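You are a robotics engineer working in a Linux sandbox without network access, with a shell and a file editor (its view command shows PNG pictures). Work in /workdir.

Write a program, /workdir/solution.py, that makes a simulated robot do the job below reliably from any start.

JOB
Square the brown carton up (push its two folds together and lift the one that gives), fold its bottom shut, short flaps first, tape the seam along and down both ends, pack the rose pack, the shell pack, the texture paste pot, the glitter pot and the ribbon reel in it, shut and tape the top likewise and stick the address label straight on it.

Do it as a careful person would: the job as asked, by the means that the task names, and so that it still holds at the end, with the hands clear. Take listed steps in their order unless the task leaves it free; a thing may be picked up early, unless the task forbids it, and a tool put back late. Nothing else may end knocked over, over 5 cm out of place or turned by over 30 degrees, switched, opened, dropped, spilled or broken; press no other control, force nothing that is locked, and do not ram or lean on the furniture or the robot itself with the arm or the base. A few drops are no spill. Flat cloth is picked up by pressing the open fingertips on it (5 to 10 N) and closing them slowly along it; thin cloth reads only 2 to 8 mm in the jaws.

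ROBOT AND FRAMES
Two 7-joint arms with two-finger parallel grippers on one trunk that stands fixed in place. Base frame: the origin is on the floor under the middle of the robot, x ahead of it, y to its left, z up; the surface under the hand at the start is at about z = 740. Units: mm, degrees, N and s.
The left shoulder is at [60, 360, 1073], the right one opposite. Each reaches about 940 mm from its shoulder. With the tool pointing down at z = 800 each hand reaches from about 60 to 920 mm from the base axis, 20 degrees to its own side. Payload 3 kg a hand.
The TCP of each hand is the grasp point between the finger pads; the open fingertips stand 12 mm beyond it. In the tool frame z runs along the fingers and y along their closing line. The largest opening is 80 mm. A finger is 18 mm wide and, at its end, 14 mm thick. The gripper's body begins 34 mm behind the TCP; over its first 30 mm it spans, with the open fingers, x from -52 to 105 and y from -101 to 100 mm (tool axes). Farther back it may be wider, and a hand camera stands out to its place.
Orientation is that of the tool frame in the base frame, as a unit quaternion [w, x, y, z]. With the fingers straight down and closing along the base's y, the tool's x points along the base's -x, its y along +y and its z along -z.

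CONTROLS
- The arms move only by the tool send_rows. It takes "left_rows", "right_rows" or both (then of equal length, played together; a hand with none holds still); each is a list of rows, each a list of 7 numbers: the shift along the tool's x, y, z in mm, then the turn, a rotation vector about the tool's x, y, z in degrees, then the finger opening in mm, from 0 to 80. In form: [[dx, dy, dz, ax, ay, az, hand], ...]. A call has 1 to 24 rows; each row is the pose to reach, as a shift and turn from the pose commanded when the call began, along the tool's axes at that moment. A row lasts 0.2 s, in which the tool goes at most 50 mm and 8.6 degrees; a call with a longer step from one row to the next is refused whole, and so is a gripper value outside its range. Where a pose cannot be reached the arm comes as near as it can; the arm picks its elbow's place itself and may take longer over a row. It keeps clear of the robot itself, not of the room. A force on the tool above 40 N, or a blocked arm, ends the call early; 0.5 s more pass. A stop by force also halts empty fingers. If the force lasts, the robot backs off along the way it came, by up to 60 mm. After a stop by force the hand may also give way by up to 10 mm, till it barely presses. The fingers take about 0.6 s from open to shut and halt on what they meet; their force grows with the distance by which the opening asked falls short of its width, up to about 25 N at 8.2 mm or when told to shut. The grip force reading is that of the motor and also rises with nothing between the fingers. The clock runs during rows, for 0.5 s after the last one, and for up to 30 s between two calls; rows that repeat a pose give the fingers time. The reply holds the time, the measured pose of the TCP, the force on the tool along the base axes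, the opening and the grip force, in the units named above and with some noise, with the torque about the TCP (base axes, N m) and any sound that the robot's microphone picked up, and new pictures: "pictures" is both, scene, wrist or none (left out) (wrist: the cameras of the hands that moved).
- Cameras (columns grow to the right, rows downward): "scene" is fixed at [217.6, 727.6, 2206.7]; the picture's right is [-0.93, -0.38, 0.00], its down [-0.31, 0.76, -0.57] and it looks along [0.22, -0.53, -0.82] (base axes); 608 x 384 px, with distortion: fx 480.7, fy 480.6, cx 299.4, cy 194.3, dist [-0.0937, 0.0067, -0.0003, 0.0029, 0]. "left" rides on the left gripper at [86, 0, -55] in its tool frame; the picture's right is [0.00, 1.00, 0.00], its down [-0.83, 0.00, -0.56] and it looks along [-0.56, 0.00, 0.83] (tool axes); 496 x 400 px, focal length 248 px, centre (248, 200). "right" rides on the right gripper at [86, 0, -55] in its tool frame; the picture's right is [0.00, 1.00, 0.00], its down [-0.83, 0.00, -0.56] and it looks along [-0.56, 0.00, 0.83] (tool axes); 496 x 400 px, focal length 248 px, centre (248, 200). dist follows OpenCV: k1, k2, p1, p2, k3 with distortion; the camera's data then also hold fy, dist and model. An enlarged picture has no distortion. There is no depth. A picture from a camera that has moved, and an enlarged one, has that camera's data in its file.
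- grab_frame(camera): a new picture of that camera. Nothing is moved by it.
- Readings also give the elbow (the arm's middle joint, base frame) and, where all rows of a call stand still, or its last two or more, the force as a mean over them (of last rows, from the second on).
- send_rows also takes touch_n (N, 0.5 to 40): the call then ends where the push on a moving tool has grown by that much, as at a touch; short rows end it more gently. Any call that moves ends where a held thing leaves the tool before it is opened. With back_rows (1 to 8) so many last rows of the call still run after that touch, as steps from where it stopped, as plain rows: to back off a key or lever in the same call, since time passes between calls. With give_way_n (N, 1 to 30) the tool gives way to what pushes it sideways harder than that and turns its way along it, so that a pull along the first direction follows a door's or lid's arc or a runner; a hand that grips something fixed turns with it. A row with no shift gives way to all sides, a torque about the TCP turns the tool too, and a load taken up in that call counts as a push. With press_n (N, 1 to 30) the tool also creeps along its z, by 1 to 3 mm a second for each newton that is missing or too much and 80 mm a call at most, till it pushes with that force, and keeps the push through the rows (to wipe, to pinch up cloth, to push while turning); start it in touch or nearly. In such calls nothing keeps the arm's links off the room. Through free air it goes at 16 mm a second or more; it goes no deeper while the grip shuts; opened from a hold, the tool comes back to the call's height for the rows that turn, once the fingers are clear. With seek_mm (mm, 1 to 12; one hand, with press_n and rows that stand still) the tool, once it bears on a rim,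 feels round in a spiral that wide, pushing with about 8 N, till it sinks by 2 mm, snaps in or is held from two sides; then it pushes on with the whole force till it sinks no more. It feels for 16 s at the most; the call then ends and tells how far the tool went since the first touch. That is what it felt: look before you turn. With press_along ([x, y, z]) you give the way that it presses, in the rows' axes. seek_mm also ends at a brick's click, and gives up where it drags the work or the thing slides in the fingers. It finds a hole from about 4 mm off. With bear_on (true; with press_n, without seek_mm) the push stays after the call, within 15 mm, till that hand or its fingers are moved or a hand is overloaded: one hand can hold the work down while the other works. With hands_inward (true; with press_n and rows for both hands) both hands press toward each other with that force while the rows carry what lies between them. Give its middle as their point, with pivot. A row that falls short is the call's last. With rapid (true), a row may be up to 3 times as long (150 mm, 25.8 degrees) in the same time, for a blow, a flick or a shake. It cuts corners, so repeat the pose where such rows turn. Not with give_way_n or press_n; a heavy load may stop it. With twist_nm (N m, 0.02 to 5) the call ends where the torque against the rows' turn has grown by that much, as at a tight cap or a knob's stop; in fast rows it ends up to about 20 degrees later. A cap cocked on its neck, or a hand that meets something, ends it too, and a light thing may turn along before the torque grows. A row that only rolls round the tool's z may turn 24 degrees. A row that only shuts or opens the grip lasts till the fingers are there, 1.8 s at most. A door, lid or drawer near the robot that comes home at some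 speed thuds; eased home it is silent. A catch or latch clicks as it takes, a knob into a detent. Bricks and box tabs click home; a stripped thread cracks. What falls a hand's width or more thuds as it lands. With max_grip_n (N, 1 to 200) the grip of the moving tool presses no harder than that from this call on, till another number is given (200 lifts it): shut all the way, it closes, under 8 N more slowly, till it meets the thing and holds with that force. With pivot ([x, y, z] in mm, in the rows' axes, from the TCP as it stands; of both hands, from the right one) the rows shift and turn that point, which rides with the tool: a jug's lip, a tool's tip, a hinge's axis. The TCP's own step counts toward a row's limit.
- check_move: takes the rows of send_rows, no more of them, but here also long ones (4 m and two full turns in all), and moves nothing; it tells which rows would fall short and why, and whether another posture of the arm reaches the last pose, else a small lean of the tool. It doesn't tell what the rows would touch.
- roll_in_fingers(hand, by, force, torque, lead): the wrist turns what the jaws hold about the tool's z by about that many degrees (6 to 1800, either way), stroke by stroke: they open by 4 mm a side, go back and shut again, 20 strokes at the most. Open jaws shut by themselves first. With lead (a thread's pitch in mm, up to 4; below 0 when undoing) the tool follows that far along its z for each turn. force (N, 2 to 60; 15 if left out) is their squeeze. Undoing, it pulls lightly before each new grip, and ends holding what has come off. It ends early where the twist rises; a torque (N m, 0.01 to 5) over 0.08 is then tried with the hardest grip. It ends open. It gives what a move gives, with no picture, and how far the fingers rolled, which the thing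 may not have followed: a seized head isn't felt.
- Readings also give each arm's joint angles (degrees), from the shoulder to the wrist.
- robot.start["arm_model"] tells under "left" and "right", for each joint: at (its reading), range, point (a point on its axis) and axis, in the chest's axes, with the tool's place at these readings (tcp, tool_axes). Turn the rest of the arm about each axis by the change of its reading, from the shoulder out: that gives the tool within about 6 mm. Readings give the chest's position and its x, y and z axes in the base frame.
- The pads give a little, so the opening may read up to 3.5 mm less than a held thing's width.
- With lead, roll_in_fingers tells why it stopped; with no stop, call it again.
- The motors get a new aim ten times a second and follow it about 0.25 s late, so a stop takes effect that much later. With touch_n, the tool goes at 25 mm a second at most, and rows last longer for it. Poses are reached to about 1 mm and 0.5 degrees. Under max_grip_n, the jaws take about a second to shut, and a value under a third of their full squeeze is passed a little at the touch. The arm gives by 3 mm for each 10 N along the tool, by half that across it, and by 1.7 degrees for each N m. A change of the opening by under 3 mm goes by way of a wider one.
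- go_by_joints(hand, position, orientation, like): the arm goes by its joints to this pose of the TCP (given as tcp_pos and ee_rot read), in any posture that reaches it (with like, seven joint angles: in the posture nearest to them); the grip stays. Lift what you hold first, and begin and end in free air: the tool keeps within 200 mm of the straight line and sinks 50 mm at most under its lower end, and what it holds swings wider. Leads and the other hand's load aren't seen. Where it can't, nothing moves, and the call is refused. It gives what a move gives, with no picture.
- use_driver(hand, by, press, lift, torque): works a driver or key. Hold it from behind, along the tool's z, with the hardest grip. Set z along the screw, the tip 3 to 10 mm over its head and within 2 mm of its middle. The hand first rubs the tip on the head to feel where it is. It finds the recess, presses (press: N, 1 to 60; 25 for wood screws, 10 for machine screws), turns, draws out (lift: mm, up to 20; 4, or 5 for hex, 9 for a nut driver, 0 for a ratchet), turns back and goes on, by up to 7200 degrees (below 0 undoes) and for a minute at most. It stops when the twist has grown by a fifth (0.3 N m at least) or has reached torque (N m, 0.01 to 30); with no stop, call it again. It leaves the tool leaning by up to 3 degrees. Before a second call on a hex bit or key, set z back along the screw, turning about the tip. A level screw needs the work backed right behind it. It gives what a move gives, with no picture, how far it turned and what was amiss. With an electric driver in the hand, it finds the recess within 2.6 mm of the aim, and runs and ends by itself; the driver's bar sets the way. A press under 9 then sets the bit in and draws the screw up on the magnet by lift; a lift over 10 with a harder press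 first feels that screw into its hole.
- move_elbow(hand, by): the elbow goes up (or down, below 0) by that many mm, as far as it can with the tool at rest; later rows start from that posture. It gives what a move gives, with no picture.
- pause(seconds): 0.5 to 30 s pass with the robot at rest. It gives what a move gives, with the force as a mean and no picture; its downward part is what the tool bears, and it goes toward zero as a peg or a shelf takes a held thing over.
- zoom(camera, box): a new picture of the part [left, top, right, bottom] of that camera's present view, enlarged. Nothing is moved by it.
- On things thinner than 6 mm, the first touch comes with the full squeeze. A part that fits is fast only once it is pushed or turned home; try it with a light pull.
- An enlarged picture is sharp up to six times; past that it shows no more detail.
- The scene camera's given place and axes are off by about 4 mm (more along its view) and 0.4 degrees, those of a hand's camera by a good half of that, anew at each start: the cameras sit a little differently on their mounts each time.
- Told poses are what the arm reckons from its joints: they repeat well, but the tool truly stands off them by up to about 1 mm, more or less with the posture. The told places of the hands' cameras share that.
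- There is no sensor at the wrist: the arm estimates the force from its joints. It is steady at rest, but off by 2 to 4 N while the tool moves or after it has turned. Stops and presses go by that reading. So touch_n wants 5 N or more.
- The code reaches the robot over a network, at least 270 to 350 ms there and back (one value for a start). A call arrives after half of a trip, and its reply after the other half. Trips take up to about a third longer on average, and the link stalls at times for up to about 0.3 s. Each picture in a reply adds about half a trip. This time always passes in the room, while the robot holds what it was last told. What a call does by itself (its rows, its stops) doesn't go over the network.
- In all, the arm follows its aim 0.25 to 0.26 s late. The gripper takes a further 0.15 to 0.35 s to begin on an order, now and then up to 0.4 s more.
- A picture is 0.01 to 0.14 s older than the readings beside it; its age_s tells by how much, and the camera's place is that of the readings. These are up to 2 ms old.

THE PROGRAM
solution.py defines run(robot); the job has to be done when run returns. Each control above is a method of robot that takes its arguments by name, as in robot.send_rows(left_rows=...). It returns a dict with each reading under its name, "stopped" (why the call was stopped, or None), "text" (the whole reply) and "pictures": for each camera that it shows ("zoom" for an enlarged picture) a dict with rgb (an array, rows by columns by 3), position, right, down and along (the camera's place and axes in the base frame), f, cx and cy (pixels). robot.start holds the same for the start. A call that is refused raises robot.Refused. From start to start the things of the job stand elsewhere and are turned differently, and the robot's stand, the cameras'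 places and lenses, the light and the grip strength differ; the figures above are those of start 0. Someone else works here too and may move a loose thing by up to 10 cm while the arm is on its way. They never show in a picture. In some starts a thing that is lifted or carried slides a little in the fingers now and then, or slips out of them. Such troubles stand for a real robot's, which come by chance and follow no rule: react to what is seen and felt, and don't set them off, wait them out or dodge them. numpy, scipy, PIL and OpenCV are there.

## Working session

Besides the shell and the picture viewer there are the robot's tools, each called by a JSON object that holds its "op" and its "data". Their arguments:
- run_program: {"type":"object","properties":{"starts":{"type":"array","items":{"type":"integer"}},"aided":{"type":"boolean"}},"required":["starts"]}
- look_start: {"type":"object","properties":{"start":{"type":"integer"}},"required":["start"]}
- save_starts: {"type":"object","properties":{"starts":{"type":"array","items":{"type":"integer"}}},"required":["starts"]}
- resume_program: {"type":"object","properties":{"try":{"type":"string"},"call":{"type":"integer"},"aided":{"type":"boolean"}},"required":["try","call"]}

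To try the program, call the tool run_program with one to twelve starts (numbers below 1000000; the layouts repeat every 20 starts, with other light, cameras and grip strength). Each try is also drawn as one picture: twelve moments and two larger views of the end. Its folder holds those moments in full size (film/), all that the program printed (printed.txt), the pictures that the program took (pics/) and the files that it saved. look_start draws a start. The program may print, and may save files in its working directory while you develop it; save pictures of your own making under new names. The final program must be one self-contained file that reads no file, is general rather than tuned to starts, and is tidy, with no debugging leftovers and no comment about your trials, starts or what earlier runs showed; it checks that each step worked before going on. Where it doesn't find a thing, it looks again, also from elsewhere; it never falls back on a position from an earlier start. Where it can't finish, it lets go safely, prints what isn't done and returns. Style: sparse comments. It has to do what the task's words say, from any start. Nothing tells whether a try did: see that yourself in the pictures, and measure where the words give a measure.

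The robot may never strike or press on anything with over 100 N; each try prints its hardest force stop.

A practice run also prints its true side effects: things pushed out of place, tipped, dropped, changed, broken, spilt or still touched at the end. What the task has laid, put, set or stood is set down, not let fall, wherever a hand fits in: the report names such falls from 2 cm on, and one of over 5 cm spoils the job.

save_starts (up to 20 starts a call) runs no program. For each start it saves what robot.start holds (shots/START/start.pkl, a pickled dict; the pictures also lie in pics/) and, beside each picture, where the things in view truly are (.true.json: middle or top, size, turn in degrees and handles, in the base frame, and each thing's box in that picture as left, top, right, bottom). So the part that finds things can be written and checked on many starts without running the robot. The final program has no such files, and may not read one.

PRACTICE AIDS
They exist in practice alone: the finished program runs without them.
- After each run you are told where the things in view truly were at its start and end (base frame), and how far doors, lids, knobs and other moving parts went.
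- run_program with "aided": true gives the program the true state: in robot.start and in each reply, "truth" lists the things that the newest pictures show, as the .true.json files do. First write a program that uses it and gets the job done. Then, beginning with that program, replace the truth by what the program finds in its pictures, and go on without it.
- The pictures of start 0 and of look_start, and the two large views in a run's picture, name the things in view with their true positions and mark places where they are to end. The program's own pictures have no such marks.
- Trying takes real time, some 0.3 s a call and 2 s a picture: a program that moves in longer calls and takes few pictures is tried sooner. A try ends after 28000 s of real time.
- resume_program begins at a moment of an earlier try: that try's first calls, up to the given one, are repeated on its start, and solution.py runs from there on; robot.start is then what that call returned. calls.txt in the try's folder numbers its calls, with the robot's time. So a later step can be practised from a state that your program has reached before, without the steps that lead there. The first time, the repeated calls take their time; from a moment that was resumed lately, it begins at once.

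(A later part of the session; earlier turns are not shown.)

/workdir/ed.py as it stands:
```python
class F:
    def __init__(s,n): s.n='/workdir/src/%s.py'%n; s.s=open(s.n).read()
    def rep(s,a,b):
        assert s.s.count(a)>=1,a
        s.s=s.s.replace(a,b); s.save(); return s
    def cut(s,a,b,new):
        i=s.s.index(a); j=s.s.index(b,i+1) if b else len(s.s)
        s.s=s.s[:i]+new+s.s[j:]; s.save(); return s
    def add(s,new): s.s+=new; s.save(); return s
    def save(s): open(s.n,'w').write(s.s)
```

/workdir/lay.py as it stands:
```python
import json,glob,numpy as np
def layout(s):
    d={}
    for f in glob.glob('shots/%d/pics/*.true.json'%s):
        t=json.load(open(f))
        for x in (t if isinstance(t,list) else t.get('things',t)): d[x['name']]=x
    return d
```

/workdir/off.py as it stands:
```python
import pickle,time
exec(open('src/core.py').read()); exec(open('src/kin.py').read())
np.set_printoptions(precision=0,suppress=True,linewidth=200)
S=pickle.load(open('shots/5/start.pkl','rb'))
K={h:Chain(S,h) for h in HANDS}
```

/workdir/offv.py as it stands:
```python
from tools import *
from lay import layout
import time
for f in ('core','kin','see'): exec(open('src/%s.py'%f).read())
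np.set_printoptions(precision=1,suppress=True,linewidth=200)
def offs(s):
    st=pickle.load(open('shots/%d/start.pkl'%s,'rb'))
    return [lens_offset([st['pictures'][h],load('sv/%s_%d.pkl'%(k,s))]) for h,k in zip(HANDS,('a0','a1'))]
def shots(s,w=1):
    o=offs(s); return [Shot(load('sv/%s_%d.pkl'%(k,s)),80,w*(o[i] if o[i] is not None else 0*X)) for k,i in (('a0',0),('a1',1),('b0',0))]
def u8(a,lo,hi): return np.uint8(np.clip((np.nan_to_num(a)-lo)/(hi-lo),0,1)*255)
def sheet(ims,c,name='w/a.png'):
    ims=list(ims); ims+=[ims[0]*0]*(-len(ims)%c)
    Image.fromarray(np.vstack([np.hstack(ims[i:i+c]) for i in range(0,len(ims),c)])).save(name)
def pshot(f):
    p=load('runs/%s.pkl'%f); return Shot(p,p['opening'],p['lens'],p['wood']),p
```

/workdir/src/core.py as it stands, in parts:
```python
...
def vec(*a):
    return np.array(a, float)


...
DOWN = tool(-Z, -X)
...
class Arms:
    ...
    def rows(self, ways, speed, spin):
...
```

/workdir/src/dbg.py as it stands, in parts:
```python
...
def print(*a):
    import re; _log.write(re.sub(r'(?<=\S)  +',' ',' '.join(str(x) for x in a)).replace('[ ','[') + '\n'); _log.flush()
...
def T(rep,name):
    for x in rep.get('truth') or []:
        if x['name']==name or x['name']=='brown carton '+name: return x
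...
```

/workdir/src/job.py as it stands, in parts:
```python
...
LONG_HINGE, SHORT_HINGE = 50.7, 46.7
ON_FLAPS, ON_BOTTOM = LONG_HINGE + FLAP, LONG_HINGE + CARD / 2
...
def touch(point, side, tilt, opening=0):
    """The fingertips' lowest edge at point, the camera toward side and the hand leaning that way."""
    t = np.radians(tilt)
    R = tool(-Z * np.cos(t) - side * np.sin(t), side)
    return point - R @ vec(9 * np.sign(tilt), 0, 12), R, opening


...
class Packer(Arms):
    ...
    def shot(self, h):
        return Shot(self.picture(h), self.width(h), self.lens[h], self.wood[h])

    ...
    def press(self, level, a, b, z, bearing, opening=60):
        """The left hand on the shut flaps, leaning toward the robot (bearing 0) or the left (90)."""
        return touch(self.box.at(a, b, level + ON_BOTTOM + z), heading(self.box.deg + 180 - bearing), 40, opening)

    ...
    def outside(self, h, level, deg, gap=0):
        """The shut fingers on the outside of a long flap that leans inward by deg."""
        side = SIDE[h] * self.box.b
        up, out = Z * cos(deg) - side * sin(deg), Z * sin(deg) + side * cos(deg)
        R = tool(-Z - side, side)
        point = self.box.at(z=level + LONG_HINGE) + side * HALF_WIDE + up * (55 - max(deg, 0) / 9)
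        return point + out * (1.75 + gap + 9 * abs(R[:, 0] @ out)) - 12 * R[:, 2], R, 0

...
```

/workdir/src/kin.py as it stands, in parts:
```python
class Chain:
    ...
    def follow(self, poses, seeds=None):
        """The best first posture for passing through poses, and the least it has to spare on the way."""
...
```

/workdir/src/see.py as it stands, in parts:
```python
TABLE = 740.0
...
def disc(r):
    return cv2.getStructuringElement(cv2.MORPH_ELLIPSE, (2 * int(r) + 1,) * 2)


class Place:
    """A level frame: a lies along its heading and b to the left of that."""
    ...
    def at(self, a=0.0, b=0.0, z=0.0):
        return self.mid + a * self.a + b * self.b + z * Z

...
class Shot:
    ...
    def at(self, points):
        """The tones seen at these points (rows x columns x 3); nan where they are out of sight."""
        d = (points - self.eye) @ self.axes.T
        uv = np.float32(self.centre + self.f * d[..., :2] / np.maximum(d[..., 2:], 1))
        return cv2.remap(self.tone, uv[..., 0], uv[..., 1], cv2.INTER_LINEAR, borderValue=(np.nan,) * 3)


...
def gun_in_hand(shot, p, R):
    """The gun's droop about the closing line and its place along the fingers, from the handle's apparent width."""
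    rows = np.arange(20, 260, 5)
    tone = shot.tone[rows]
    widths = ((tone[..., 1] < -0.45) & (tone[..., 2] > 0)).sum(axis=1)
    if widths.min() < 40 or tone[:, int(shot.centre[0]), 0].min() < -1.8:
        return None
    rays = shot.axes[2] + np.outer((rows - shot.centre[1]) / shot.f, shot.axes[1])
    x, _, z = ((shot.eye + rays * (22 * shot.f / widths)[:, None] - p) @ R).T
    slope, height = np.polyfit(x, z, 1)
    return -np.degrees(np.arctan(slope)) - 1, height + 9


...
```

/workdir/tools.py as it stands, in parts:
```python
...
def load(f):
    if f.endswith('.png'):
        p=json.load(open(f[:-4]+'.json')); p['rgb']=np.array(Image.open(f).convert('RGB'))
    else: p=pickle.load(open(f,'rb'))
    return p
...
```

{"op": "run_program", "data": {"starts": [103,106,115,110], "aided": true}}

```text
start 103: the program ran to its end; ended at 181 s after 82 calls; force stops 0; side effects: none; picture: runs/061_start103/film.png
truly, at the start (base frame, mm): brown carton middle [622.0, -297.0, 742.0], turned -95.0 degrees; rose pack middle [668.0, -13.0, 761.0], turned 109.0 degrees; brown carton inside top [578.0, -294.0, 813.0], turned -95.0 degrees; shell pack middle [629.0, 100.0, 759.0], turned 109.0 degrees; texture paste pot middle [590.0, -61.0, 766.0], turned 109.0 degrees; glitter pot middle [564.0, 14.0, 765.0], turned 109.0 degrees; ribbon reel middle [537.0, 90.0, 759.0], turned 109.0 degrees; address label middle [778.0, 11.0, 815.0], turned -103.0 degrees; brown carton back bottom flap middle [524.0, -430.0, 751.0], turned to 0.0 degrees (shut 90.0, open 0.0); brown carton front bottom flap middle [536.0, -290.0, 742.0], turned to 0.0 degrees (shut 90.0, open 0.0); brown carton left bottom flap middle [542.0, -260.0, 748.0],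 turned to 0.0 degrees (shut 90.0, open 0.0); brown carton back wall middle [610.0, -437.0, 751.0], turned to 178.0 degrees (shut 90.0, open 0.0); brown carton left wall middle [625.0, -267.0, 748.0], turned to 2.0 degrees (shut 90.0, open 0.0); brown carton back top flap middle [696.0, -444.0, 751.0], turned to 0.0 degrees (shut 90.0, open 0.0); brown carton front top flap middle [708.0, -305.0, 742.0], turned to 0.0 degrees (shut 90.0, open 0.0); brown carton left top flap middle [707.0, -274.0, 748.0], turned to 0.0 degrees (shut 90.0, open 0.0)
truly, at the end (base frame, mm): brown carton middle [584.0, -374.0, 861.0], turned 9.0 degrees; rose pack middle [668.0, -13.0, 761.0], turned 109.0 degrees; brown carton inside top [573.0, -304.0, 906.0], turned 9.0 degrees; shell pack middle [629.0, 100.0, 759.0], turned 109.0 degrees; texture paste pot middle [590.0, -61.0, 766.0], turned 109.0 degrees; glitter pot middle [564.0, 14.0, 765.0], turned 109.0 degrees; ribbon reel middle [537.0, 90.0, 759.0], turned 109.0 degrees; address label middle [778.0, 11.0, 815.0], turned -103.0 degrees; brown carton front bottom flap middle [584.0, -374.0, 948.0], turned to -0.1 degrees (shut 90.0, open 0.0); brown carton left bottom flap middle [505.0, -316.0, 927.0], turned to 57.8 degrees (shut 90.0, open 0.0); brown carton right bottom flap middle [646.0, -290.0, 927.0], turned to 58.4 degrees (shut 90.0, open 0.0); brown carton right wall middle [676.0, -287.0, 861.0], turned to 87.2 degrees (shut 90.0, open 0.0); brown carton left wall middle [475.0, -319.0, 861.0], turned to 87.2 degrees (shut 90.0, open 0.0); brown carton front top flap middle [584.0, -374.0, 775.0], turned to 0.2 degrees (shut 90.0, open 0.0); brown carton back bottom flap middle [568.0, -231.0, 948.0], turned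 to -1.4 degrees (shut 90.0, open 0.0); brown carton back wall middle [568.0, -232.0, 861.0], turned to 92.8 degrees (shut 90.0, open 0.0)
truly, parts that move: brown carton back bottom flap turns from 90 (shut) to 0 (open) degrees: 0 at the start, -1.5 to 0 on the way, -1.4 at the end; brown carton front bottom flap turns from 90 (shut) to 0 (open) degrees: 0 at the start, -0.1 to 0.1 on the way, -0.1 at the end; brown carton left bottom flap turns from 90 (shut) to 0 (open) degrees: 0 at the start, 0 to 112.4 on the way, 57.8 at the end; brown carton back wall turns from 90 (shut) to 0 (open) degrees: 178 at the start, 45 to 178 on the way, 92.8 at the end; brown carton left wall turns from 90 (shut) to 0 (open) degrees: 2 at the start, 2 to 135 on the way, 87.2 at the end; brown carton back top flap turns from 90 (shut) to 0 (open) degrees: 0 at the start, 0 to 0.9 on the way, 0.9 at the end; brown carton front top flap turns from 90 (shut) to 0 (open) degrees: 0 at the start, 0 to 0.5 on the way, 0.2 at the end; brown carton left top flap turns from 90 (shut) to 0 (open) degrees: 0 at the start, 0 to 0 on the way, 0 at the end

start 106: the program ran to its end; ended at 184 s after 82 calls; force stops 0; side effects: none; picture: runs/061_start106/film.png
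truly, at the start (base frame, mm): brown carton middle [639.0, -241.0, 742.0], turned -60.0 degrees; rose pack middle [685.0, -34.0, 761.0], turned 85.0 degrees; brown carton inside top [600.0, -263.0, 813.0], turned -60.0 degrees; shell pack middle [696.0, 86.0, 759.0], turned 85.0 degrees; texture paste pot middle [594.0, -46.0, 766.0], turned 85.0 degrees; glitter pot middle [601.0, 34.0, 765.0], turned 85.0 degrees; ribbon reel middle [608.0, 114.0, 759.0], turned 85.0 degrees; address label middle [813.0, 58.0, 815.0], turned -110.0 degrees; brown carton left bottom flap middle [552.0, -256.0, 748.0], turned to 0.0 degrees (shut 90.0, open 0.0); brown carton front bottom flap middle [564.0, -284.0, 742.0], turned to 0.0 degrees (shut 90.0, open 0.0); order board middle [646.0, 30.0, 743.0], turned 85.0 degrees; brown carton left wall middle [624.0, -215.0, 748.0], turned to 2.0 degrees (shut 90.0, open 0.0); brown carton back bottom flap middle [633.0, -405.0, 751.0], turned to 0.0 degrees (shut 90.0, open 0.0); brown carton left top flap middle [695.0, -174.0, 748.0], turned to 0.0 degrees (shut 90.0, open 0.0); brown carton back wall middle [708.0, -362.0, 751.0], turned to 178.0 degrees (shut 90.0, open 0.0); brown carton front top flap middle [714.0, -198.0, 742.0], turned to 0.0 degrees (shut 90.0, open 0.0)
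truly, at the end (base frame, mm): brown carton middle [621.0, -349.0, 861.0], turned 7.0 degrees; rose pack middle [685.0, -34.0, 761.0], turned 85.0 degrees; shell pack middle [696.0, 86.0, 759.0], turned 85.0 degrees; texture paste pot middle [594.0, -46.0, 766.0], turned 85.0 degrees; glitter pot middle [601.0, 34.0, 765.0], turned 85.0 degrees; ribbon reel middle [608.0, 114.0, 759.0], turned 85.0 degrees; address label middle [813.0, 58.0, 815.0], turned -110.0 degrees; brown carton front bottom flap middle [621.0, -349.0, 948.0], turned to -0.2 degrees (shut 90.0, open 0.0); brown carton left wall middle [515.0, -289.0, 861.0], turned to 87.2 degrees (shut 90.0, open 0.0); brown carton right wall middle [717.0, -266.0, 861.0], turned to 87.2 degrees (shut 90.0, open 0.0); brown carton front top flap middle [621.0, -349.0, 775.0], turned to 0.1 degrees (shut 90.0, open 0.0); brown carton left top flap middle [515.0, -289.0, 779.0], turned to 0.0 degrees (shut 90.0, open 0.0); brown carton right top flap middle [717.0, -266.0, 779.0], turned to -0.0 degrees (shut 90.0, open 0.0); brown carton back top flap middle [611.0, -207.0, 775.0], turned to 1.2 degrees (shut 90.0, open 0.0); teal tape gun middle [722.0, -638.0, 769.0], turned 11.0 degrees; carton leaflet middle [975.0, -272.0, 873.0], turned -94.0 degrees
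truly, parts that move: brown carton left bottom flap turns from 90 (shut) to 0 (open) degrees: 0 at the start, 0 to 113.1 on the way, 58.3 at the end; brown carton front bottom flap turns from 90 (shut) to 0 (open) degrees: 0 at the start, -0.2 to 0.1 on the way, -0.2 at the end; brown carton left wall turns from 90 (shut) to 0 (open) degrees: 2 at the start, 2 to 135 on the way, 87.2 at the end; brown carton back bottom flap turns from 90 (shut) to 0 (open) degrees: 0 at the start, -1.5 to 0 on the way, -1.4 at the end; brown carton left top flap turns from 90 (shut) to 0 (open) degrees: 0 at the start, 0 to 0 on the way, 0 at the end; brown carton back wall turns from 90 (shut) to 0 (open) degrees: 178 at the start, 45 to 178 on the way, 92.8 at the end; brown carton front top flap turns from 90 (shut) to 0 (open) degrees: 0 at the start, -0.2 to 0.2 on the way, 0.1 at the end; brown carton back top flap turns from 90 (shut) to 0 (open) degrees: 0 at the start, 0 to 1.2 on the way, 1.2 at the end

start 115: the program ran to its end; ended at 560 s after 232 calls; force stops 0; side effects: none; picture: runs/061_start115/film.png
truly, at the start (base frame, mm): rose pack middle [358.0, 129.0, 761.0], turned -74.0 degrees; brown carton inside top [563.0, -240.0, 813.0], turned 174.0 degrees; shell pack middle [392.0, 14.0, 759.0], turned -74.0 degrees; texture paste pot middle [439.0, 174.0, 766.0], turned -74.0 degrees; glitter pot middle [461.0, 97.0, 765.0], turned -74.0 degrees; ribbon reel middle [484.0, 20.0, 759.0], turned -74.0 degrees; address label middle [643.0, 65.0, 815.0], turned -110.0 degrees; brown carton left wall middle [588.0, -288.0, 748.0], turned to 2.0 degrees (shut 90.0, open 0.0); brown carton left top flap middle [579.0, -370.0,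 748.0], turned to 0.0 degrees (shut 90.0, open 0.0); brown carton front top flap middle [549.0, -370.0, 742.0], turned to 0.0 degrees (shut 90.0, open 0.0); brown carton back wall middle [419.0, -269.0, 751.0], turned to 178.0 degrees (shut 90.0, open 0.0); brown carton back top flap middle [410.0, -355.0, 751.0], turned to 0.0 degrees (shut 90.0, open 0.0); brown carton left bottom flap middle [597.0, -206.0, 748.0], turned to 0.0 degrees (shut 90.0, open 0.0); label feeder middle [679.0, 52.0, 777.0], turned -110.0 degrees; brown carton front bottom flap middle [568.0, -199.0, 742.0], turned to 0.0 degrees (shut 90.0, open 0.0); brown carton back bottom flap middle [429.0, -184.0, 751.0], turned to 0.0 degrees (shut 90.0, open 0.0)
truly, at the end (base frame, mm): brown carton middle [576.0, -261.0, 861.0], turned 16.0 degrees; rose pack middle [358.0, 129.0, 761.0], turned -74.0 degrees; brown carton inside top [556.0, -192.0, 906.0], turned 16.0 degrees; shell pack middle [392.0, 14.0, 759.0], turned -74.0 degrees; texture paste pot middle [439.0, 174.0, 766.0], turned -74.0 degrees; glitter pot middle [461.0, 97.0, 765.0], turned -74.0 degrees; ribbon reel middle [484.0, 20.0, 759.0], turned -74.0 degrees; address label middle [643.0, 65.0, 815.0], turned -110.0 degrees; brown carton front bottom flap middle [568.0, -234.0, 934.0], turned to 52.5 degrees (shut 90.0, open 0.0); brown carton left bottom flap middle [489.0, -209.0, 909.0], turned to 88.6 degrees (shut 90.0, open 0.0); teal tape gun middle [507.0, -635.0, 769.0], turned 6.0 degrees; brown carton left wall middle [456.0, -220.0, 861.0], turned to 92.2 degrees (shut 90.0, open 0.0)
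truly, parts that move: brown carton left wall turns from 90 (shut) to 0 (open) degrees: 2 at the start, 2 to 135 on the way, 92.2 at the end; brown carton left top flap turns from 90 (shut) to 0 (open) degrees: 0 at the start, 0 to 0 on the way, 0 at the end; brown carton front top flap turns from 90 (shut) to 0 (open) degrees: 0 at the start, -0.7 to 2.8 on the way, 1.3 at the end; brown carton back wall turns from 90 (shut) to 0 (open) degrees: 178 at the start, 45 to 178 on the way, 87.8 at the end; brown carton back top flap turns from 90 (shut) to 0 (open) degrees: 0 at the start, -0.4 to 3.2 on the way, 1.6 at the end; brown carton left bottom flap turns from 90 (shut) to 0 (open) degrees: 0 at the start, 0 to 114.4 on the way, 88.6 at the end; brown carton front bottom flap turns from 90 (shut) to 0 (open) degrees: 0 at the start, -0.8 to 90.3 on the way, 52.5 at the end; brown carton back bottom flap turns from 90 (shut) to 0 (open) degrees: 0 at the start, -1.5 to 90.3 on the way, 52.7 at the end

start 110: the program ran to its end; ended at 287 s after 126 calls; force stops 0; side effects: ck carton back bottom is still touched; ck carton front bottom is still touched; ck gun is still touched; picture: runs/061_start110/film.png
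truly, at the start (base frame, mm): brown carton middle [552.0, -224.0, 742.0], turned -104.0 degrees; rose pack middle [474.0, 107.0, 761.0], turned -90.0 degrees; brown carton inside top [509.0, -214.0, 813.0], turned -104.0 degrees; shell pack middle [475.0, -13.0, 759.0], turned -90.0 degrees; texture paste pot middle [564.0, 128.0, 766.0], turned -90.0 degrees; glitter pot middle [564.0, 48.0, 765.0], turned -90.0 degrees; ribbon reel middle [565.0, -32.0, 759.0], turned -90.0 degrees; address label middle [674.0, 60.0, 815.0], turned -73.0 degrees; brown carton back wall middle [518.0, -360.0, 751.0], turned to 178.0 degrees (shut 90.0, open 0.0); brown carton back top flap middle [602.0, -381.0, 751.0], turned to 0.0 degrees (shut 90.0, open 0.0); brown carton back bottom flap middle [434.0, -339.0, 751.0], turned to 0.0 degrees (shut 90.0, open 0.0); label feeder middle [711.0, 71.0, 777.0], turned -73.0 degrees; brown carton front top flap middle [636.0, -246.0, 742.0], turned to 0.0 degrees (shut 90.0, open 0.0); brown carton left wall middle [560.0, -195.0, 748.0], turned to 2.0 degrees (shut 90.0, open 0.0); brown carton left top flap middle [640.0, -215.0, 748.0], turned to 0.0 degrees (shut 90.0, open 0.0); brown carton front bottom flap middle [469.0, -203.0, 742.0], turned to 0.0 degrees (shut 90.0, open 0.0)
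truly, at the end (base frame, mm): brown carton middle [558.0, -336.0, 862.0], turned 14.0 degrees; rose pack middle [474.0, 107.0, 761.0], turned -90.0 degrees; brown carton inside top [541.0, -267.0, 906.0], turned 14.0 degrees; shell pack middle [475.0, -13.0, 759.0], turned -90.0 degrees; texture paste pot middle [564.0, 128.0, 766.0], turned -90.0 degrees; glitter pot middle [567.0, 65.0, 765.0], turned -96.0 degrees; ribbon reel middle [565.0, -32.0, 759.0], turned -90.0 degrees; address label middle [674.0, 60.0, 815.0], turned -73.0 degrees; brown carton left bottom flap middle [479.0, -283.0, 909.0], turned to 89.5 degrees (shut 90.0, open 0.0); teal tape gun middle [624.0, -250.0, 1054.0], turned 14.0 degrees; brown carton back bottom flap middle [536.0, -231.0, 914.0], turned to 86.7 degrees (shut 90.0, open 0.0); brown carton front bottom flap middle [550.0, -302.0, 914.0], turned to 86.8 degrees (shut 90.0, open 0.0); brown carton left wall middle [444.0, -290.0, 861.0], turned to 88.4 degrees (shut 90.0, open 0.0); brown carton back wall middle [528.0, -196.0, 862.0], turned to 91.6 degrees (shut 90.0, open 0.0); brown carton right bottom flap middle [607.0, -250.0, 909.0], turned to 89.5 degrees (shut 90.0, open 0.0); brown carton left top flap middle [444.0, -290.0, 779.0], turned to 0.0 degrees (shut 90.0, open 0.0)
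truly, parts that move: brown carton back wall turns from 90 (shut) to 0 (open) degrees: 178 at the start, 45 to 178 on the way, 91.6 at the end; brown carton back top flap turns from 90 (shut) to 0 (open) degrees: 0 at the start, 0 to 3 on the way, 0.7 at the end; brown carton back bottom flap turns from 90 (shut) to 0 (open) degrees: 0 at the start, -1.5 to 90 on the way, 86.7 at the end; brown carton front top flap turns from 90 (shut) to 0 (open) degrees: 0 at the start, -0.1 to 2.1 on the way, 1.6 at the end; brown carton left wall turns from 90 (shut) to 0 (open) degrees: 2 at the start, 2 to 135 on the way, 88.4 at the end; brown carton left top flap turns from 90 (shut) to 0 (open) degrees: 0 at the start, 0 to 0 on the way, 0 at the end; brown carton front bottom flap turns from 90 (shut) to 0 (open) degrees: 0 at the start, -0.4 to 90 on the way, 86.8 at the end; brown carton left bottom flap turns from 90 (shut) to 0 (open) degrees: 0 at the start, 0 to 112.2 on the way, 89.5 at the end
```

```bash
cd /workdir; cat > sum.sh <<'E'
#!/bin/bash
# usage: sum.sh n  (last n runs)
cd /workdir; for d in $(ls runs | tail -$1); do echo "## $d $(grep '^==' runs/$d/log.txt | tail -1)"; grep -B1 "note:" runs/$d/log.txt | grep -v '^--' | cut -c1-150; grep "FAILED\|in hand" runs/$d/log.txt | sed 's/np.float64//g; s/\(\.[0-9]\)[0-9]*/\1/g' | cut -c1-200; done
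E
chmod +x sum.sh; ./sum.sh 4
```

```text
## 061_start103 == stand t=134.3
FAILED fold1 Refused('it found no way there; nothing moved') fold:820/ready:152/jump:138/f:1305/call:67/_answer:53
## 061_start106 == stand t=137.6
FAILED fold1 Refused('it found no way there; nothing moved') fold:820/ready:152/jump:138/f:1305/call:67/_answer:53
## 061_start110 == fold1 t=226.5
  . 107 t246 tape/use_gun/take_gun:867 | r [588 -604 895] F[-2 0 1] w0.0
   note: stopped in row 10 (right hand): the held thing left the tool; the commanded pose is now the measured one
    in hand ((1.2), (-0.8)) (array([-28.1, 17.1, 1.2]), 91) grip 33.2
FAILED tape1 Stuck('the roller does not meet the flaps') tape:877/use_gun:895/roll_tape:932
## 061_start115 == fold1 t=223.8
    in hand ((-2.8), (-9.6)) (array([-28.2, 17.2, -2.9]), 91) grip 31.1
    in hand ((-2.4), (-8.8)) (array([-28.5, 17. , -0.8]), 92) grip 31.3
    in hand ((-2.0), (-7.3)) (array([-27.3, 17.3, -0.4]), 91) grip 31.1
FAILED tape1 Stuck('the tape does not stick') tape:882
```

```bash
cd /workdir && cat > lg.sh <<'E'
#!/bin/bash
# usage: lg.sh run from to   (call numbers)
cd /workdir; awk -v a=$2 -v b=$3 '/^  \. /{n=$2} n>=a&&n<=b' runs/$1/log.txt | sed 's/^  \. //; s/np.float64//g; s/\(\.[0-9]\)[0-9]*/\1/g; s/ t[0-9]* [a-z_]*\/[a-z_]*\// /' | cut -c1-170
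E
chmod +x lg.sh; ./lg.sh 061_start110 104 125; echo; ./lg.sh 061_start115 100 135
```

```text
104 take_gun:862 | r [574 -603 770] F[-1 -1 1] w24.6
105 take_gun:863 | r [588 -603 770] F[-3 -1 -1] w24.5
106 take_gun:864 | r [587 -603 770] F[-2 -1 -1] w21.9
107 take_gun:867 | r [588 -604 895] F[-2 0 1] w0.0
   note: stopped in row 10 (right hand): the held thing left the tool; the commanded pose is now the measured one
108 rise:598 | r [588 -603 1057] F[-4 -3 0] w0.0
109 ready:150 | r [570 -602 1039] F[-3 -2 0] w79.6
110 take_gun:855 | r [570 -602 920] F[-3 -2 1] w79.6
  p14 right tape/use_gun/take_gun
    moved teal tape gun [607. -586. 769.] -> [616. -593. 769.] -3.0 0 [740.0, 798.0]
112 take_gun:859 | r [580 -609 825] F[-2 -4 1] w55.5
113 take_gun:860 | r [579 -609 769] F[2 3 -2] w55.5
114 take_gun:862 | r [584 -609 770] F[0 2 -2] w24.6
115 take_gun:863 | r [596 -610 770] F[-2 2 0] w24.5
116 take_gun:864 | r [598 -610 770] F[-1 2 0] w21.9
117 take_gun:867 | r [595 -609 1070] F[0 1 -5] w21.9
118 roll_tape:916 | r [721 -253 1138] F[-3 1 -7] w21.9
  p15 right tape/use_gun/roll_tape
    moved teal tape gun [616. -593. 769.] -> [738. -248. 1110.] 87.0 91 [956.0, 1265.0]
    in hand ((1.2), (-0.8)) (array([-28.1, 17.1, 1.2]), 91) grip 33.2
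120 roll:913 | r [711 -234 1022] F[-3 0 -6] w21.9
121 roll:913 | r [673 -242 1076] F[3 1 -8] w22.9 heard: rip, rip
122 roll:913 | r [593 -258 1099] F[-1 1 -8] w21.9
123 roll_tape:931 | r [595 -258 1070] F[0 -2 -1] w22.0 heard: rip
FAILED tape1 Stuck('the roller does not meet the flaps') tape:877/use_gun:895/roll_tape:932
      true [543. -266. 862.] az 14 up 1.0 th 88 kb=87 lb=90 rb=90 fb=87 
      true [543. -266. 862.] az 14 up 1.0 th 88 kb=87 lb=90 rb=90 fb=87 
      true [543. -266. 862.] az 14 up 1.0 th 88 kb=87 lb=90 rb=90 fb=87 

100 ready:150 | r [466 -658 1037] F[1 -2 0] w79.8
101 take_gun:855 | r [465 -659 917] F[1 -1 0] w79.8
  p13 right tape/use_gun/take_gun
103 take_gun:859 | r [466 -656 821] F[0 1 0] w56.0
104 take_gun:860 | r [464 -656 766] F[0 -1 1] w56.0
105 take_gun:862 | r [470 -654 767] F[0 -1 0] w24.9
106 take_gun:863 | r [483 -654 767] F[0 0 2] w24.9
107 take_gun:864 | r [483 -654 766] F[0 -1 1] w22.1
108 take_gun:867 | r [484 -655 1067] F[-1 -1 -4] w21.8
109 roll_tape:916 | r [717 -189 1137] F[-5 6 -6] w21.8
  p14 right tape/use_gun/roll_tape
    moved teal tape gun [501. -636. 769.] -> [734. -188. 1109.] 108.0 91 [955.0, 1263.0]
    in hand ((-2.8), (-9.6)) (array([-28.2, 17.2, -2.9]), 91) grip 31.1
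111 roll:913 | r [703 -161 1022] F[-5 6 -4] w21.8
112 roll:913 | r [666 -169 1076] F[2 8 -7] w23.8
113 roll:913 | r [586 -185 1100] F[-3 6 -5] w21.8
114 roll_tape:931 | r [587 -185 1092] F[0 0 -1] w21.8
115 roll:913 | r [585 -184 1091] F[1 0 4] w21.8
116 roll:913 | r [545 -194 1091] F[1 0 4] w21.8
117 roll_tape:937 | l [532 -148 956] F[-2 -1 -4] w59.4
118 roll_tape:938 | l [534 -147 929] F[2 -1 7] w59.4
119 roll:913 | r [483 -207 1085] F[0 0 1] w22.1
120 roll:913 | r [421 -220 1078] F[2 0 1] w22.1
121 roll:913 | r [356 -234 1070] F[1 0 1] w22.1
122 roll:913 | r [272 -251 986] F[2 -2 -5] w21.8
123 roll:913 | r [285 -248 940] F[-6 -4 -4] w22.1 heard: rip
124 roll:913 | r [350 -234 1152] F[1 0 -3] w22.1 heard: rip, snap
125 t292 tape/use_gun:897 | l [526 -105 1065] F[1 -2 -3] w59.6
126 ready:150 | l [410 359 1119] F[-1 -2 0] w59.6
127 t300 tape/use_gun:899 | r [559 -421 1099] F[4 -6 -2] w21.8
128 ready:150 | r [478 -654 1060] F[3 -7 -2] w21.8
129 put_back:840 | r [478 -655 794] F[3 -6 -2] w21.8
130 put_back:841 | r [479 -655 766] F[2 0 2] w21.8
131 put_back:843 | r [478 -655 766] F[0 -1 0] w46.8
132 put_back:844 | r [478 -655 1020] F[0 0 0] w46.8
133 rise:598 | r [478 -654 1059] F[0 -1 1] w46.8
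134 ready:150 | r [605 -203 1070] F[0 1 0] w79.8
  p15 right tape/see_box/see_box
     w145 true [555. -199. 861.] az 13 up 1.0 th 92 kb=53 lb=89 rb=89 fb=53 ERR [-0.7 -1.4] 0.6 skew 5.0
```

```bash
cd /workdir && grep -h JUMP runs/061_start115/log.txt runs/056_start2/log.txt | grep park | cut -c1-120 | head -5; python3 - <<'E'
exec(open('offv.py').read()); exec(open('src/job.py').read())
ims=[]
for f in ('061_start115/p14','061_start110/p15','060_start2/p03'):
    sh,p=pshot(f); im=np.array(p['rgb']); m=(sh.tone[...,1]<-0.45)&(sh.tone[...,2]>0)
    e=m^(cv2.erode(np.uint8(m),disc(1))>0); im[e]=(255,0,0); ims.append(im[:,100:400]); print(f,p['lens'],p['f'],m[20:260:40].sum(1),[round(np.mean(np.nonzero(r)[0]),1) for r in m[20:260:40]])
sheet(ims,3)
E
```

```text
  . 141 t334 park/ready/jump:138 JUMP | r [411 -519 1120] F[1 0 0] w79.8
  . 185 t448 park/ready/jump:138 JUMP | r [410 -520 1120] F[1 1 1] w79.8
  . 229 t558 park/ready/jump:138 JUMP | r [410 -520 1120] F[0 1 1] w79.8
  . 98 t465 park/ready/jump:138 JUMP | l [411 360 1119] F[-2 2 5] w79.9
061_start115/p14 [-0.6  1.3 -0.3] 248.0 [170 157 145 132 160 105] [np.float64(251.5), np.float64(251.0), np.float64(251.0), np.float64(250.5), np.float64(271.5), np.float64(250.0)]
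061_start110/p15 [-0.8 -0.7  5.1] 248.0 [175 162 149 135 176 108] [np.float64(254.0), np.float64(253.5), np.float64(253.0), np.float64(253.0), np.float64(281.6), np.float64(251.5)]
060_start2/p03 [-0.4 -0.6 -0.8] 248.0 [154 142 131 119 140  95] [np.float64(249.5), np.float64(249.5), np.float64(249.0), np.float64(249.0), np.float64(272.0), np.float64(249.0)]
```

View /workdir/w/a.png

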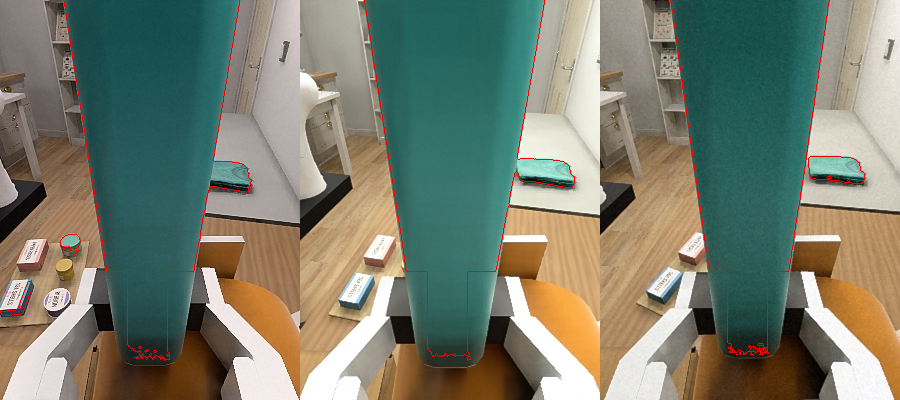

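```bash
cd /workdir && python3 - <<'E'
from ed import F
g=F('see')
g.rep("""    rays = shot.axes[2] + np.outer((rows - shot.centre[1]) / shot.f, shot.axes[1])
""","""    sound = np.abs(np.polyval(siegelslopes(widths, rows), rows) - widths) < 2.5
    widths = np.polyval(np.polyfit(rows[sound], widths[sound], 1), rows)
    rays = shot.axes[2] + np.outer((rows - shot.centre[1]) / shot.f, shot.axes[1])
""")
g.rep("rows = np.arange(20, 260, 5)","rows = np.arange(10, 260, 2)")
F('core').rep("as Rot\n","as Rot\nfrom scipy.stats import siegelslopes\n")
exec(open('offv.py').read()); exec(open('src/job.py').read())
import glob
for f in sorted(glob.glob('runs/0[56]*/p*.pkl')):
    p=load(f)
    if 'roll_tape' not in p.get('by',[]): continue
    sh,p=pshot(f[5:-4]); P,R=p['poses']['right']; t=[x for x in p['truth'] or [] if x['name']=='teal tape gun']
    if not t: continue
    c=R.T@(t[0]['centre']-P); h=R.T@(t[0]['handles'][0]-P)
    r=gun_in_hand(sh,P,R)
    print(f[5:-4],r and np.array(r),'true droop %.1f out %.1f'%(np.degrees(np.arctan2(c[2]-h[2],h[0]-c[0])),c[2]+(h[2]-c[2])*(-c[0])/(h[0]-c[0])),t[0]['tilt'])
E
```

```text
056_start2/p02 None true droop 18.4 out 2.0 109
056_start2/p03 [-0.7  2.4] true droop -0.7 out 2.5 89
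056_start2/p47 [ 0.8 -0.9] true droop 0.2 out -0.5 91
057_start2/p02 [0.7 1.1] true droop 0.7 out 1.3 90
058_start2/p02 [0.6 0.8] true droop -0.0 out 1.0 90
059_start2/p07 [0.5 0.4] true droop 0.2 out 0.2 90
060_start2/p03 [ 0.3 -0. ] true droop 0.2 out 0.5 90
061_start110/p15 [ 0.7 -0.3] true droop 0.7 out 0.8 91
061_start115/p14 [ 0.7 -3.9] true droop 0.7 out -3.2 91
061_start115/p19 [ 1.2 -2.7] true droop 1.4 out -1.5 92
061_start115/p24 [ 1.2 -1.4] true droop 1.0 out -0.9 91
```

```bash
cd /workdir && ./lg.sh 061_start110 76 99; echo;  ./lg.sh 061_start115 94 97; ./lg.sh 061_start103 76 79;  ./lg.sh 061_start106 77 79
```

```text
77 t172 fold/ready:150 | r [458 -318 1037] F[4 5 5] w0.0
78 t174 fold:805 | r [458 -318 1000] F[5 3 4] w0.0
79 t176 fold:806 | r [458 -318 991] F[5 3 13] w0.0
80 t180 fold:807 | r [524 -308 901] F[6 3 8] w0.0
81 t182 fold:808 | r [506 -310 1043] F[4 4 3] w0.0
82 rise:598 | r [505 -311 1060] F[7 5 3] w0.0
83 ready:150 | r [612 -262 1139] F[2 1 1] w80.0
  p11 right fold/see_box/see_box
     w148 true [553. -264. 861.] az 11 up 1.0 th 87 lb=58 rb=59 ERR [1.4 1.8] -0.2 skew -2.5
85 t192 fold/ready:150 | r [582 -408 1105] F[8 2 4] w80.0
86 t194 fold:819 | r [579 -398 976] F[9 4 0] w0.0
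87 t198 fold/ready:150 | l [546 -228 1052] F[0 0 1] w49.6
88 t199 fold:821 | l [547 -227 973] F[-1 -1 1] w79.6
89 t201 fold:822 | l [547 -227 915] F[-3 0 5] w79.8
90 t206 fold:823 | r [561 -296 936] F[6 5 8] w0.0
91 t209 fold:824 | l [533 -154 969] F[-1 -1 1] w0.0
92 t213 fold:825 | l [547 -229 935] F[1 -2 8] w0.0
93 t216 fold:826 | l [479 -263 995] F[-1 0 1] w80.0
94 t219 fold:827 | l [483 -275 929] F[0 0 12] w59.8
95 t222 fold:828 | r [566 -318 1052] F[7 3 2] w0.0
96 rise:598 | r [566 -318 1059] F[7 3 2] w0.0
97 ready:150 | r [611 -262 1069] F[1 1 2] w79.6
  p12 right fold/see_box/see_box
     w144 true [552. -267. 861.] az 11 up 1.0 th 88 B ERR [1.3 0.8] 0.2 skew -2.0
== fold1 t=226.5
99 ready:150 | r [574 -604 1039] F[3 3 2] w79.6

94 t215 fold:826 | l [470 -205 995] F[0 -1 -1] w79.5
95 t217 fold:827 | l [473 -218 929] F[2 -1 12] w59.4
96 t219 fold:828 | r [557 -258 1054] F[7 -3 -2] w0.0
97 rise:598 | r [557 -258 1060] F[6 -2 -2] w0.0
77 t176 fold/ready:150 | r [601 -449 1105] F[-2 0 3] w79.6
78 t178 fold:819 | r [599 -440 976] F[0 2 3] w0.0
FAILED fold1 Refused('it found no way there; nothing moved') fold:820/ready:152/jump:138/f:1305/call:67/_answer:53
      true [576. -303. 861.] az 9 up 1.0 th 87 lb=58 rb=58 
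      true [576. -303. 861.] az 9 up 1.0 th 87 lb=58 rb=58 
      true [576. -303. 861.] az 9 up 1.0 th 87 lb=58 rb=58 
77 t180 fold/ready:150 | r [631 -424 1106] F[-3 -6 4] w80.0
78 t181 fold:819 | r [630 -414 976] F[-2 -6 2] w0.0
FAILED fold1 Refused('it found no way there; nothing moved') fold:820/ready:152/jump:138/f:1305/call:67/_answer:53
      true [616. -277. 861.] az 7 up 1.0 th 87 lb=58 rb=59 
      true [616. -277. 861.] az 7 up 1.0 th 87 lb=58 rb=59 
      true [616. -277. 861.] az 7 up 1.0 th 87 
```

```bash
cd /workdir && python3 - <<'E'
from PIL import Image
a=[Image.open('runs/061_start110/f0%s.png'%c) for c in ('scene','left')]
im=Image.new('RGB',(1104,400)); im.paste(a[0],(0,0)); im.paste(a[1],(608,0)); im.save('w/a.png')
E
```

```text
(no output)
```

View /workdir/w/a.png

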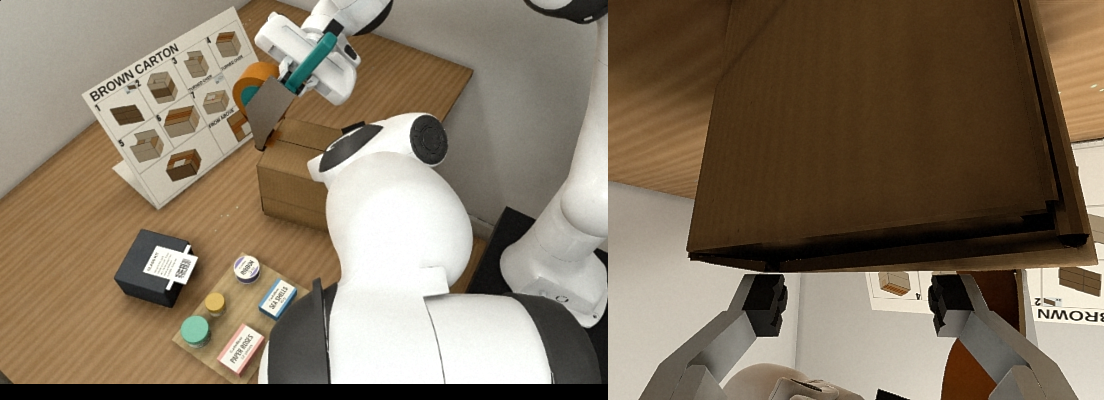

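```bash
cd /workdir && tail -5 runs/061_start103/calls.txt | cut -c1-300; python3 - <<'E'
exec(open('off.py').read()); exec(open('src/see.py').read()); exec(open('src/job.py').read())
A=Packer.__new__(Packer); ch=K['left']
q0=ch.follow([(vec(410,360,1120),DOWN)])[0]; print(q0)
for mid,deg in (((576,-303),9),((616,-277),7),((611,-288),10),((553,-264),11),((571,-304),13)):
  for level in (ON_FLAPS,ON_BOTTOM):
    A.box=box=Place(mid,deg,TABLE)
    pin=lambda z: touch(box.at(0, 36, level + SHORT_HINGE + 1.75 + z), box.b, 0, 80)
    P=[pin(130), pin(0), A.outside('left',level, 0, 30), A.outside('left',level, 85), A.press(level, -72, 0, 0, 40)]
    print(mid,*ch.follow(P),ch.follow([(vec(410,360,1120),DOWN)]+P,q0[None])[1].round(),[ch.follow([p])[1].round() for p in P])
E
```

```text
77 175.8 s send_rows
78 178.0 s send_rows
79 178.9 s grab_frame
80 179.5 s grab_frame
81 180.2 s grab_frame
[  0. -38.  -0. 147.  -0.  71.   0.]
(576, -303) [ 54.  57. -10.  34.   9.  89. -32.] -201.2042492748755 -220.0 [np.float64(-9.0), np.float64(-2.0), np.float64(37.0), np.float64(28.0), np.float64(28.0)]
(576, -303) [ 51.  62.  -1.  34.   1.  83. -30.] -4.727670774229725 -5.0 [np.float64(-5.0), np.float64(-1.0), np.float64(36.0), np.float64(26.0), np.float64(27.0)]
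(616, -277) [ 47.  67.  -0.  16.   0.  94. -36.] -10.509072162618661 -13.0 [np.float64(-11.0), np.float64(-5.0), np.float64(35.0), np.float64(26.0), np.float64(30.0)]
(616, -277) [ 46.  62.   5.  35.  -4.  81. -34.] -6.4206259750331665 -196.0 [np.float64(-6.0), np.float64(-4.0), np.float64(34.0), np.float64(25.0), np.float64(27.0)]
(611, -288) [ 48.  70.  11.  12. -11.  99. -30.] -16.833559597776 -211.0 [np.float64(-13.0), np.float64(-6.0), np.float64(35.0), np.float64(26.0), np.float64(27.0)]
(611, -288) [ 49.  63.  -1.  32.   1.  84. -32.] -8.201835240279685 -8.0 [np.float64(-8.0), np.float64(-5.0), np.float64(34.0), np.float64(25.0), np.float64(26.0)]
(553, -264) [ 51.  46.  -0.  53.   0.  81. -29.] 12.560993684929834 12.0 [np.float64(13.0), np.float64(19.0), np.float64(42.0), np.float64(34.0), np.float64(34.0)]
(553, -264) [ 51.  46.  -1.  62.   1.  72. -29.] 17.11398096760941 17.0 [np.float64(17.0), np.float64(20.0), np.float64(41.0), np.float64(32.0), np.float64(30.0)]
(571, -304) [ 51.  62.  -0.  24.   0.  93. -26.] -7.927381990417052 -8.0 [np.float64(-8.0), np.float64(1.0), np.float64(38.0), np.float64(29.0), np.float64(27.0)]
(571, -304) [ 52.  63.  -1.  33.   1.  84. -26.] -3.3334178643527332 -3.0 [np.float64(-3.0), np.float64(4.0), np.float64(37.0), np.float64(27.0), np.float64(26.0)]
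```

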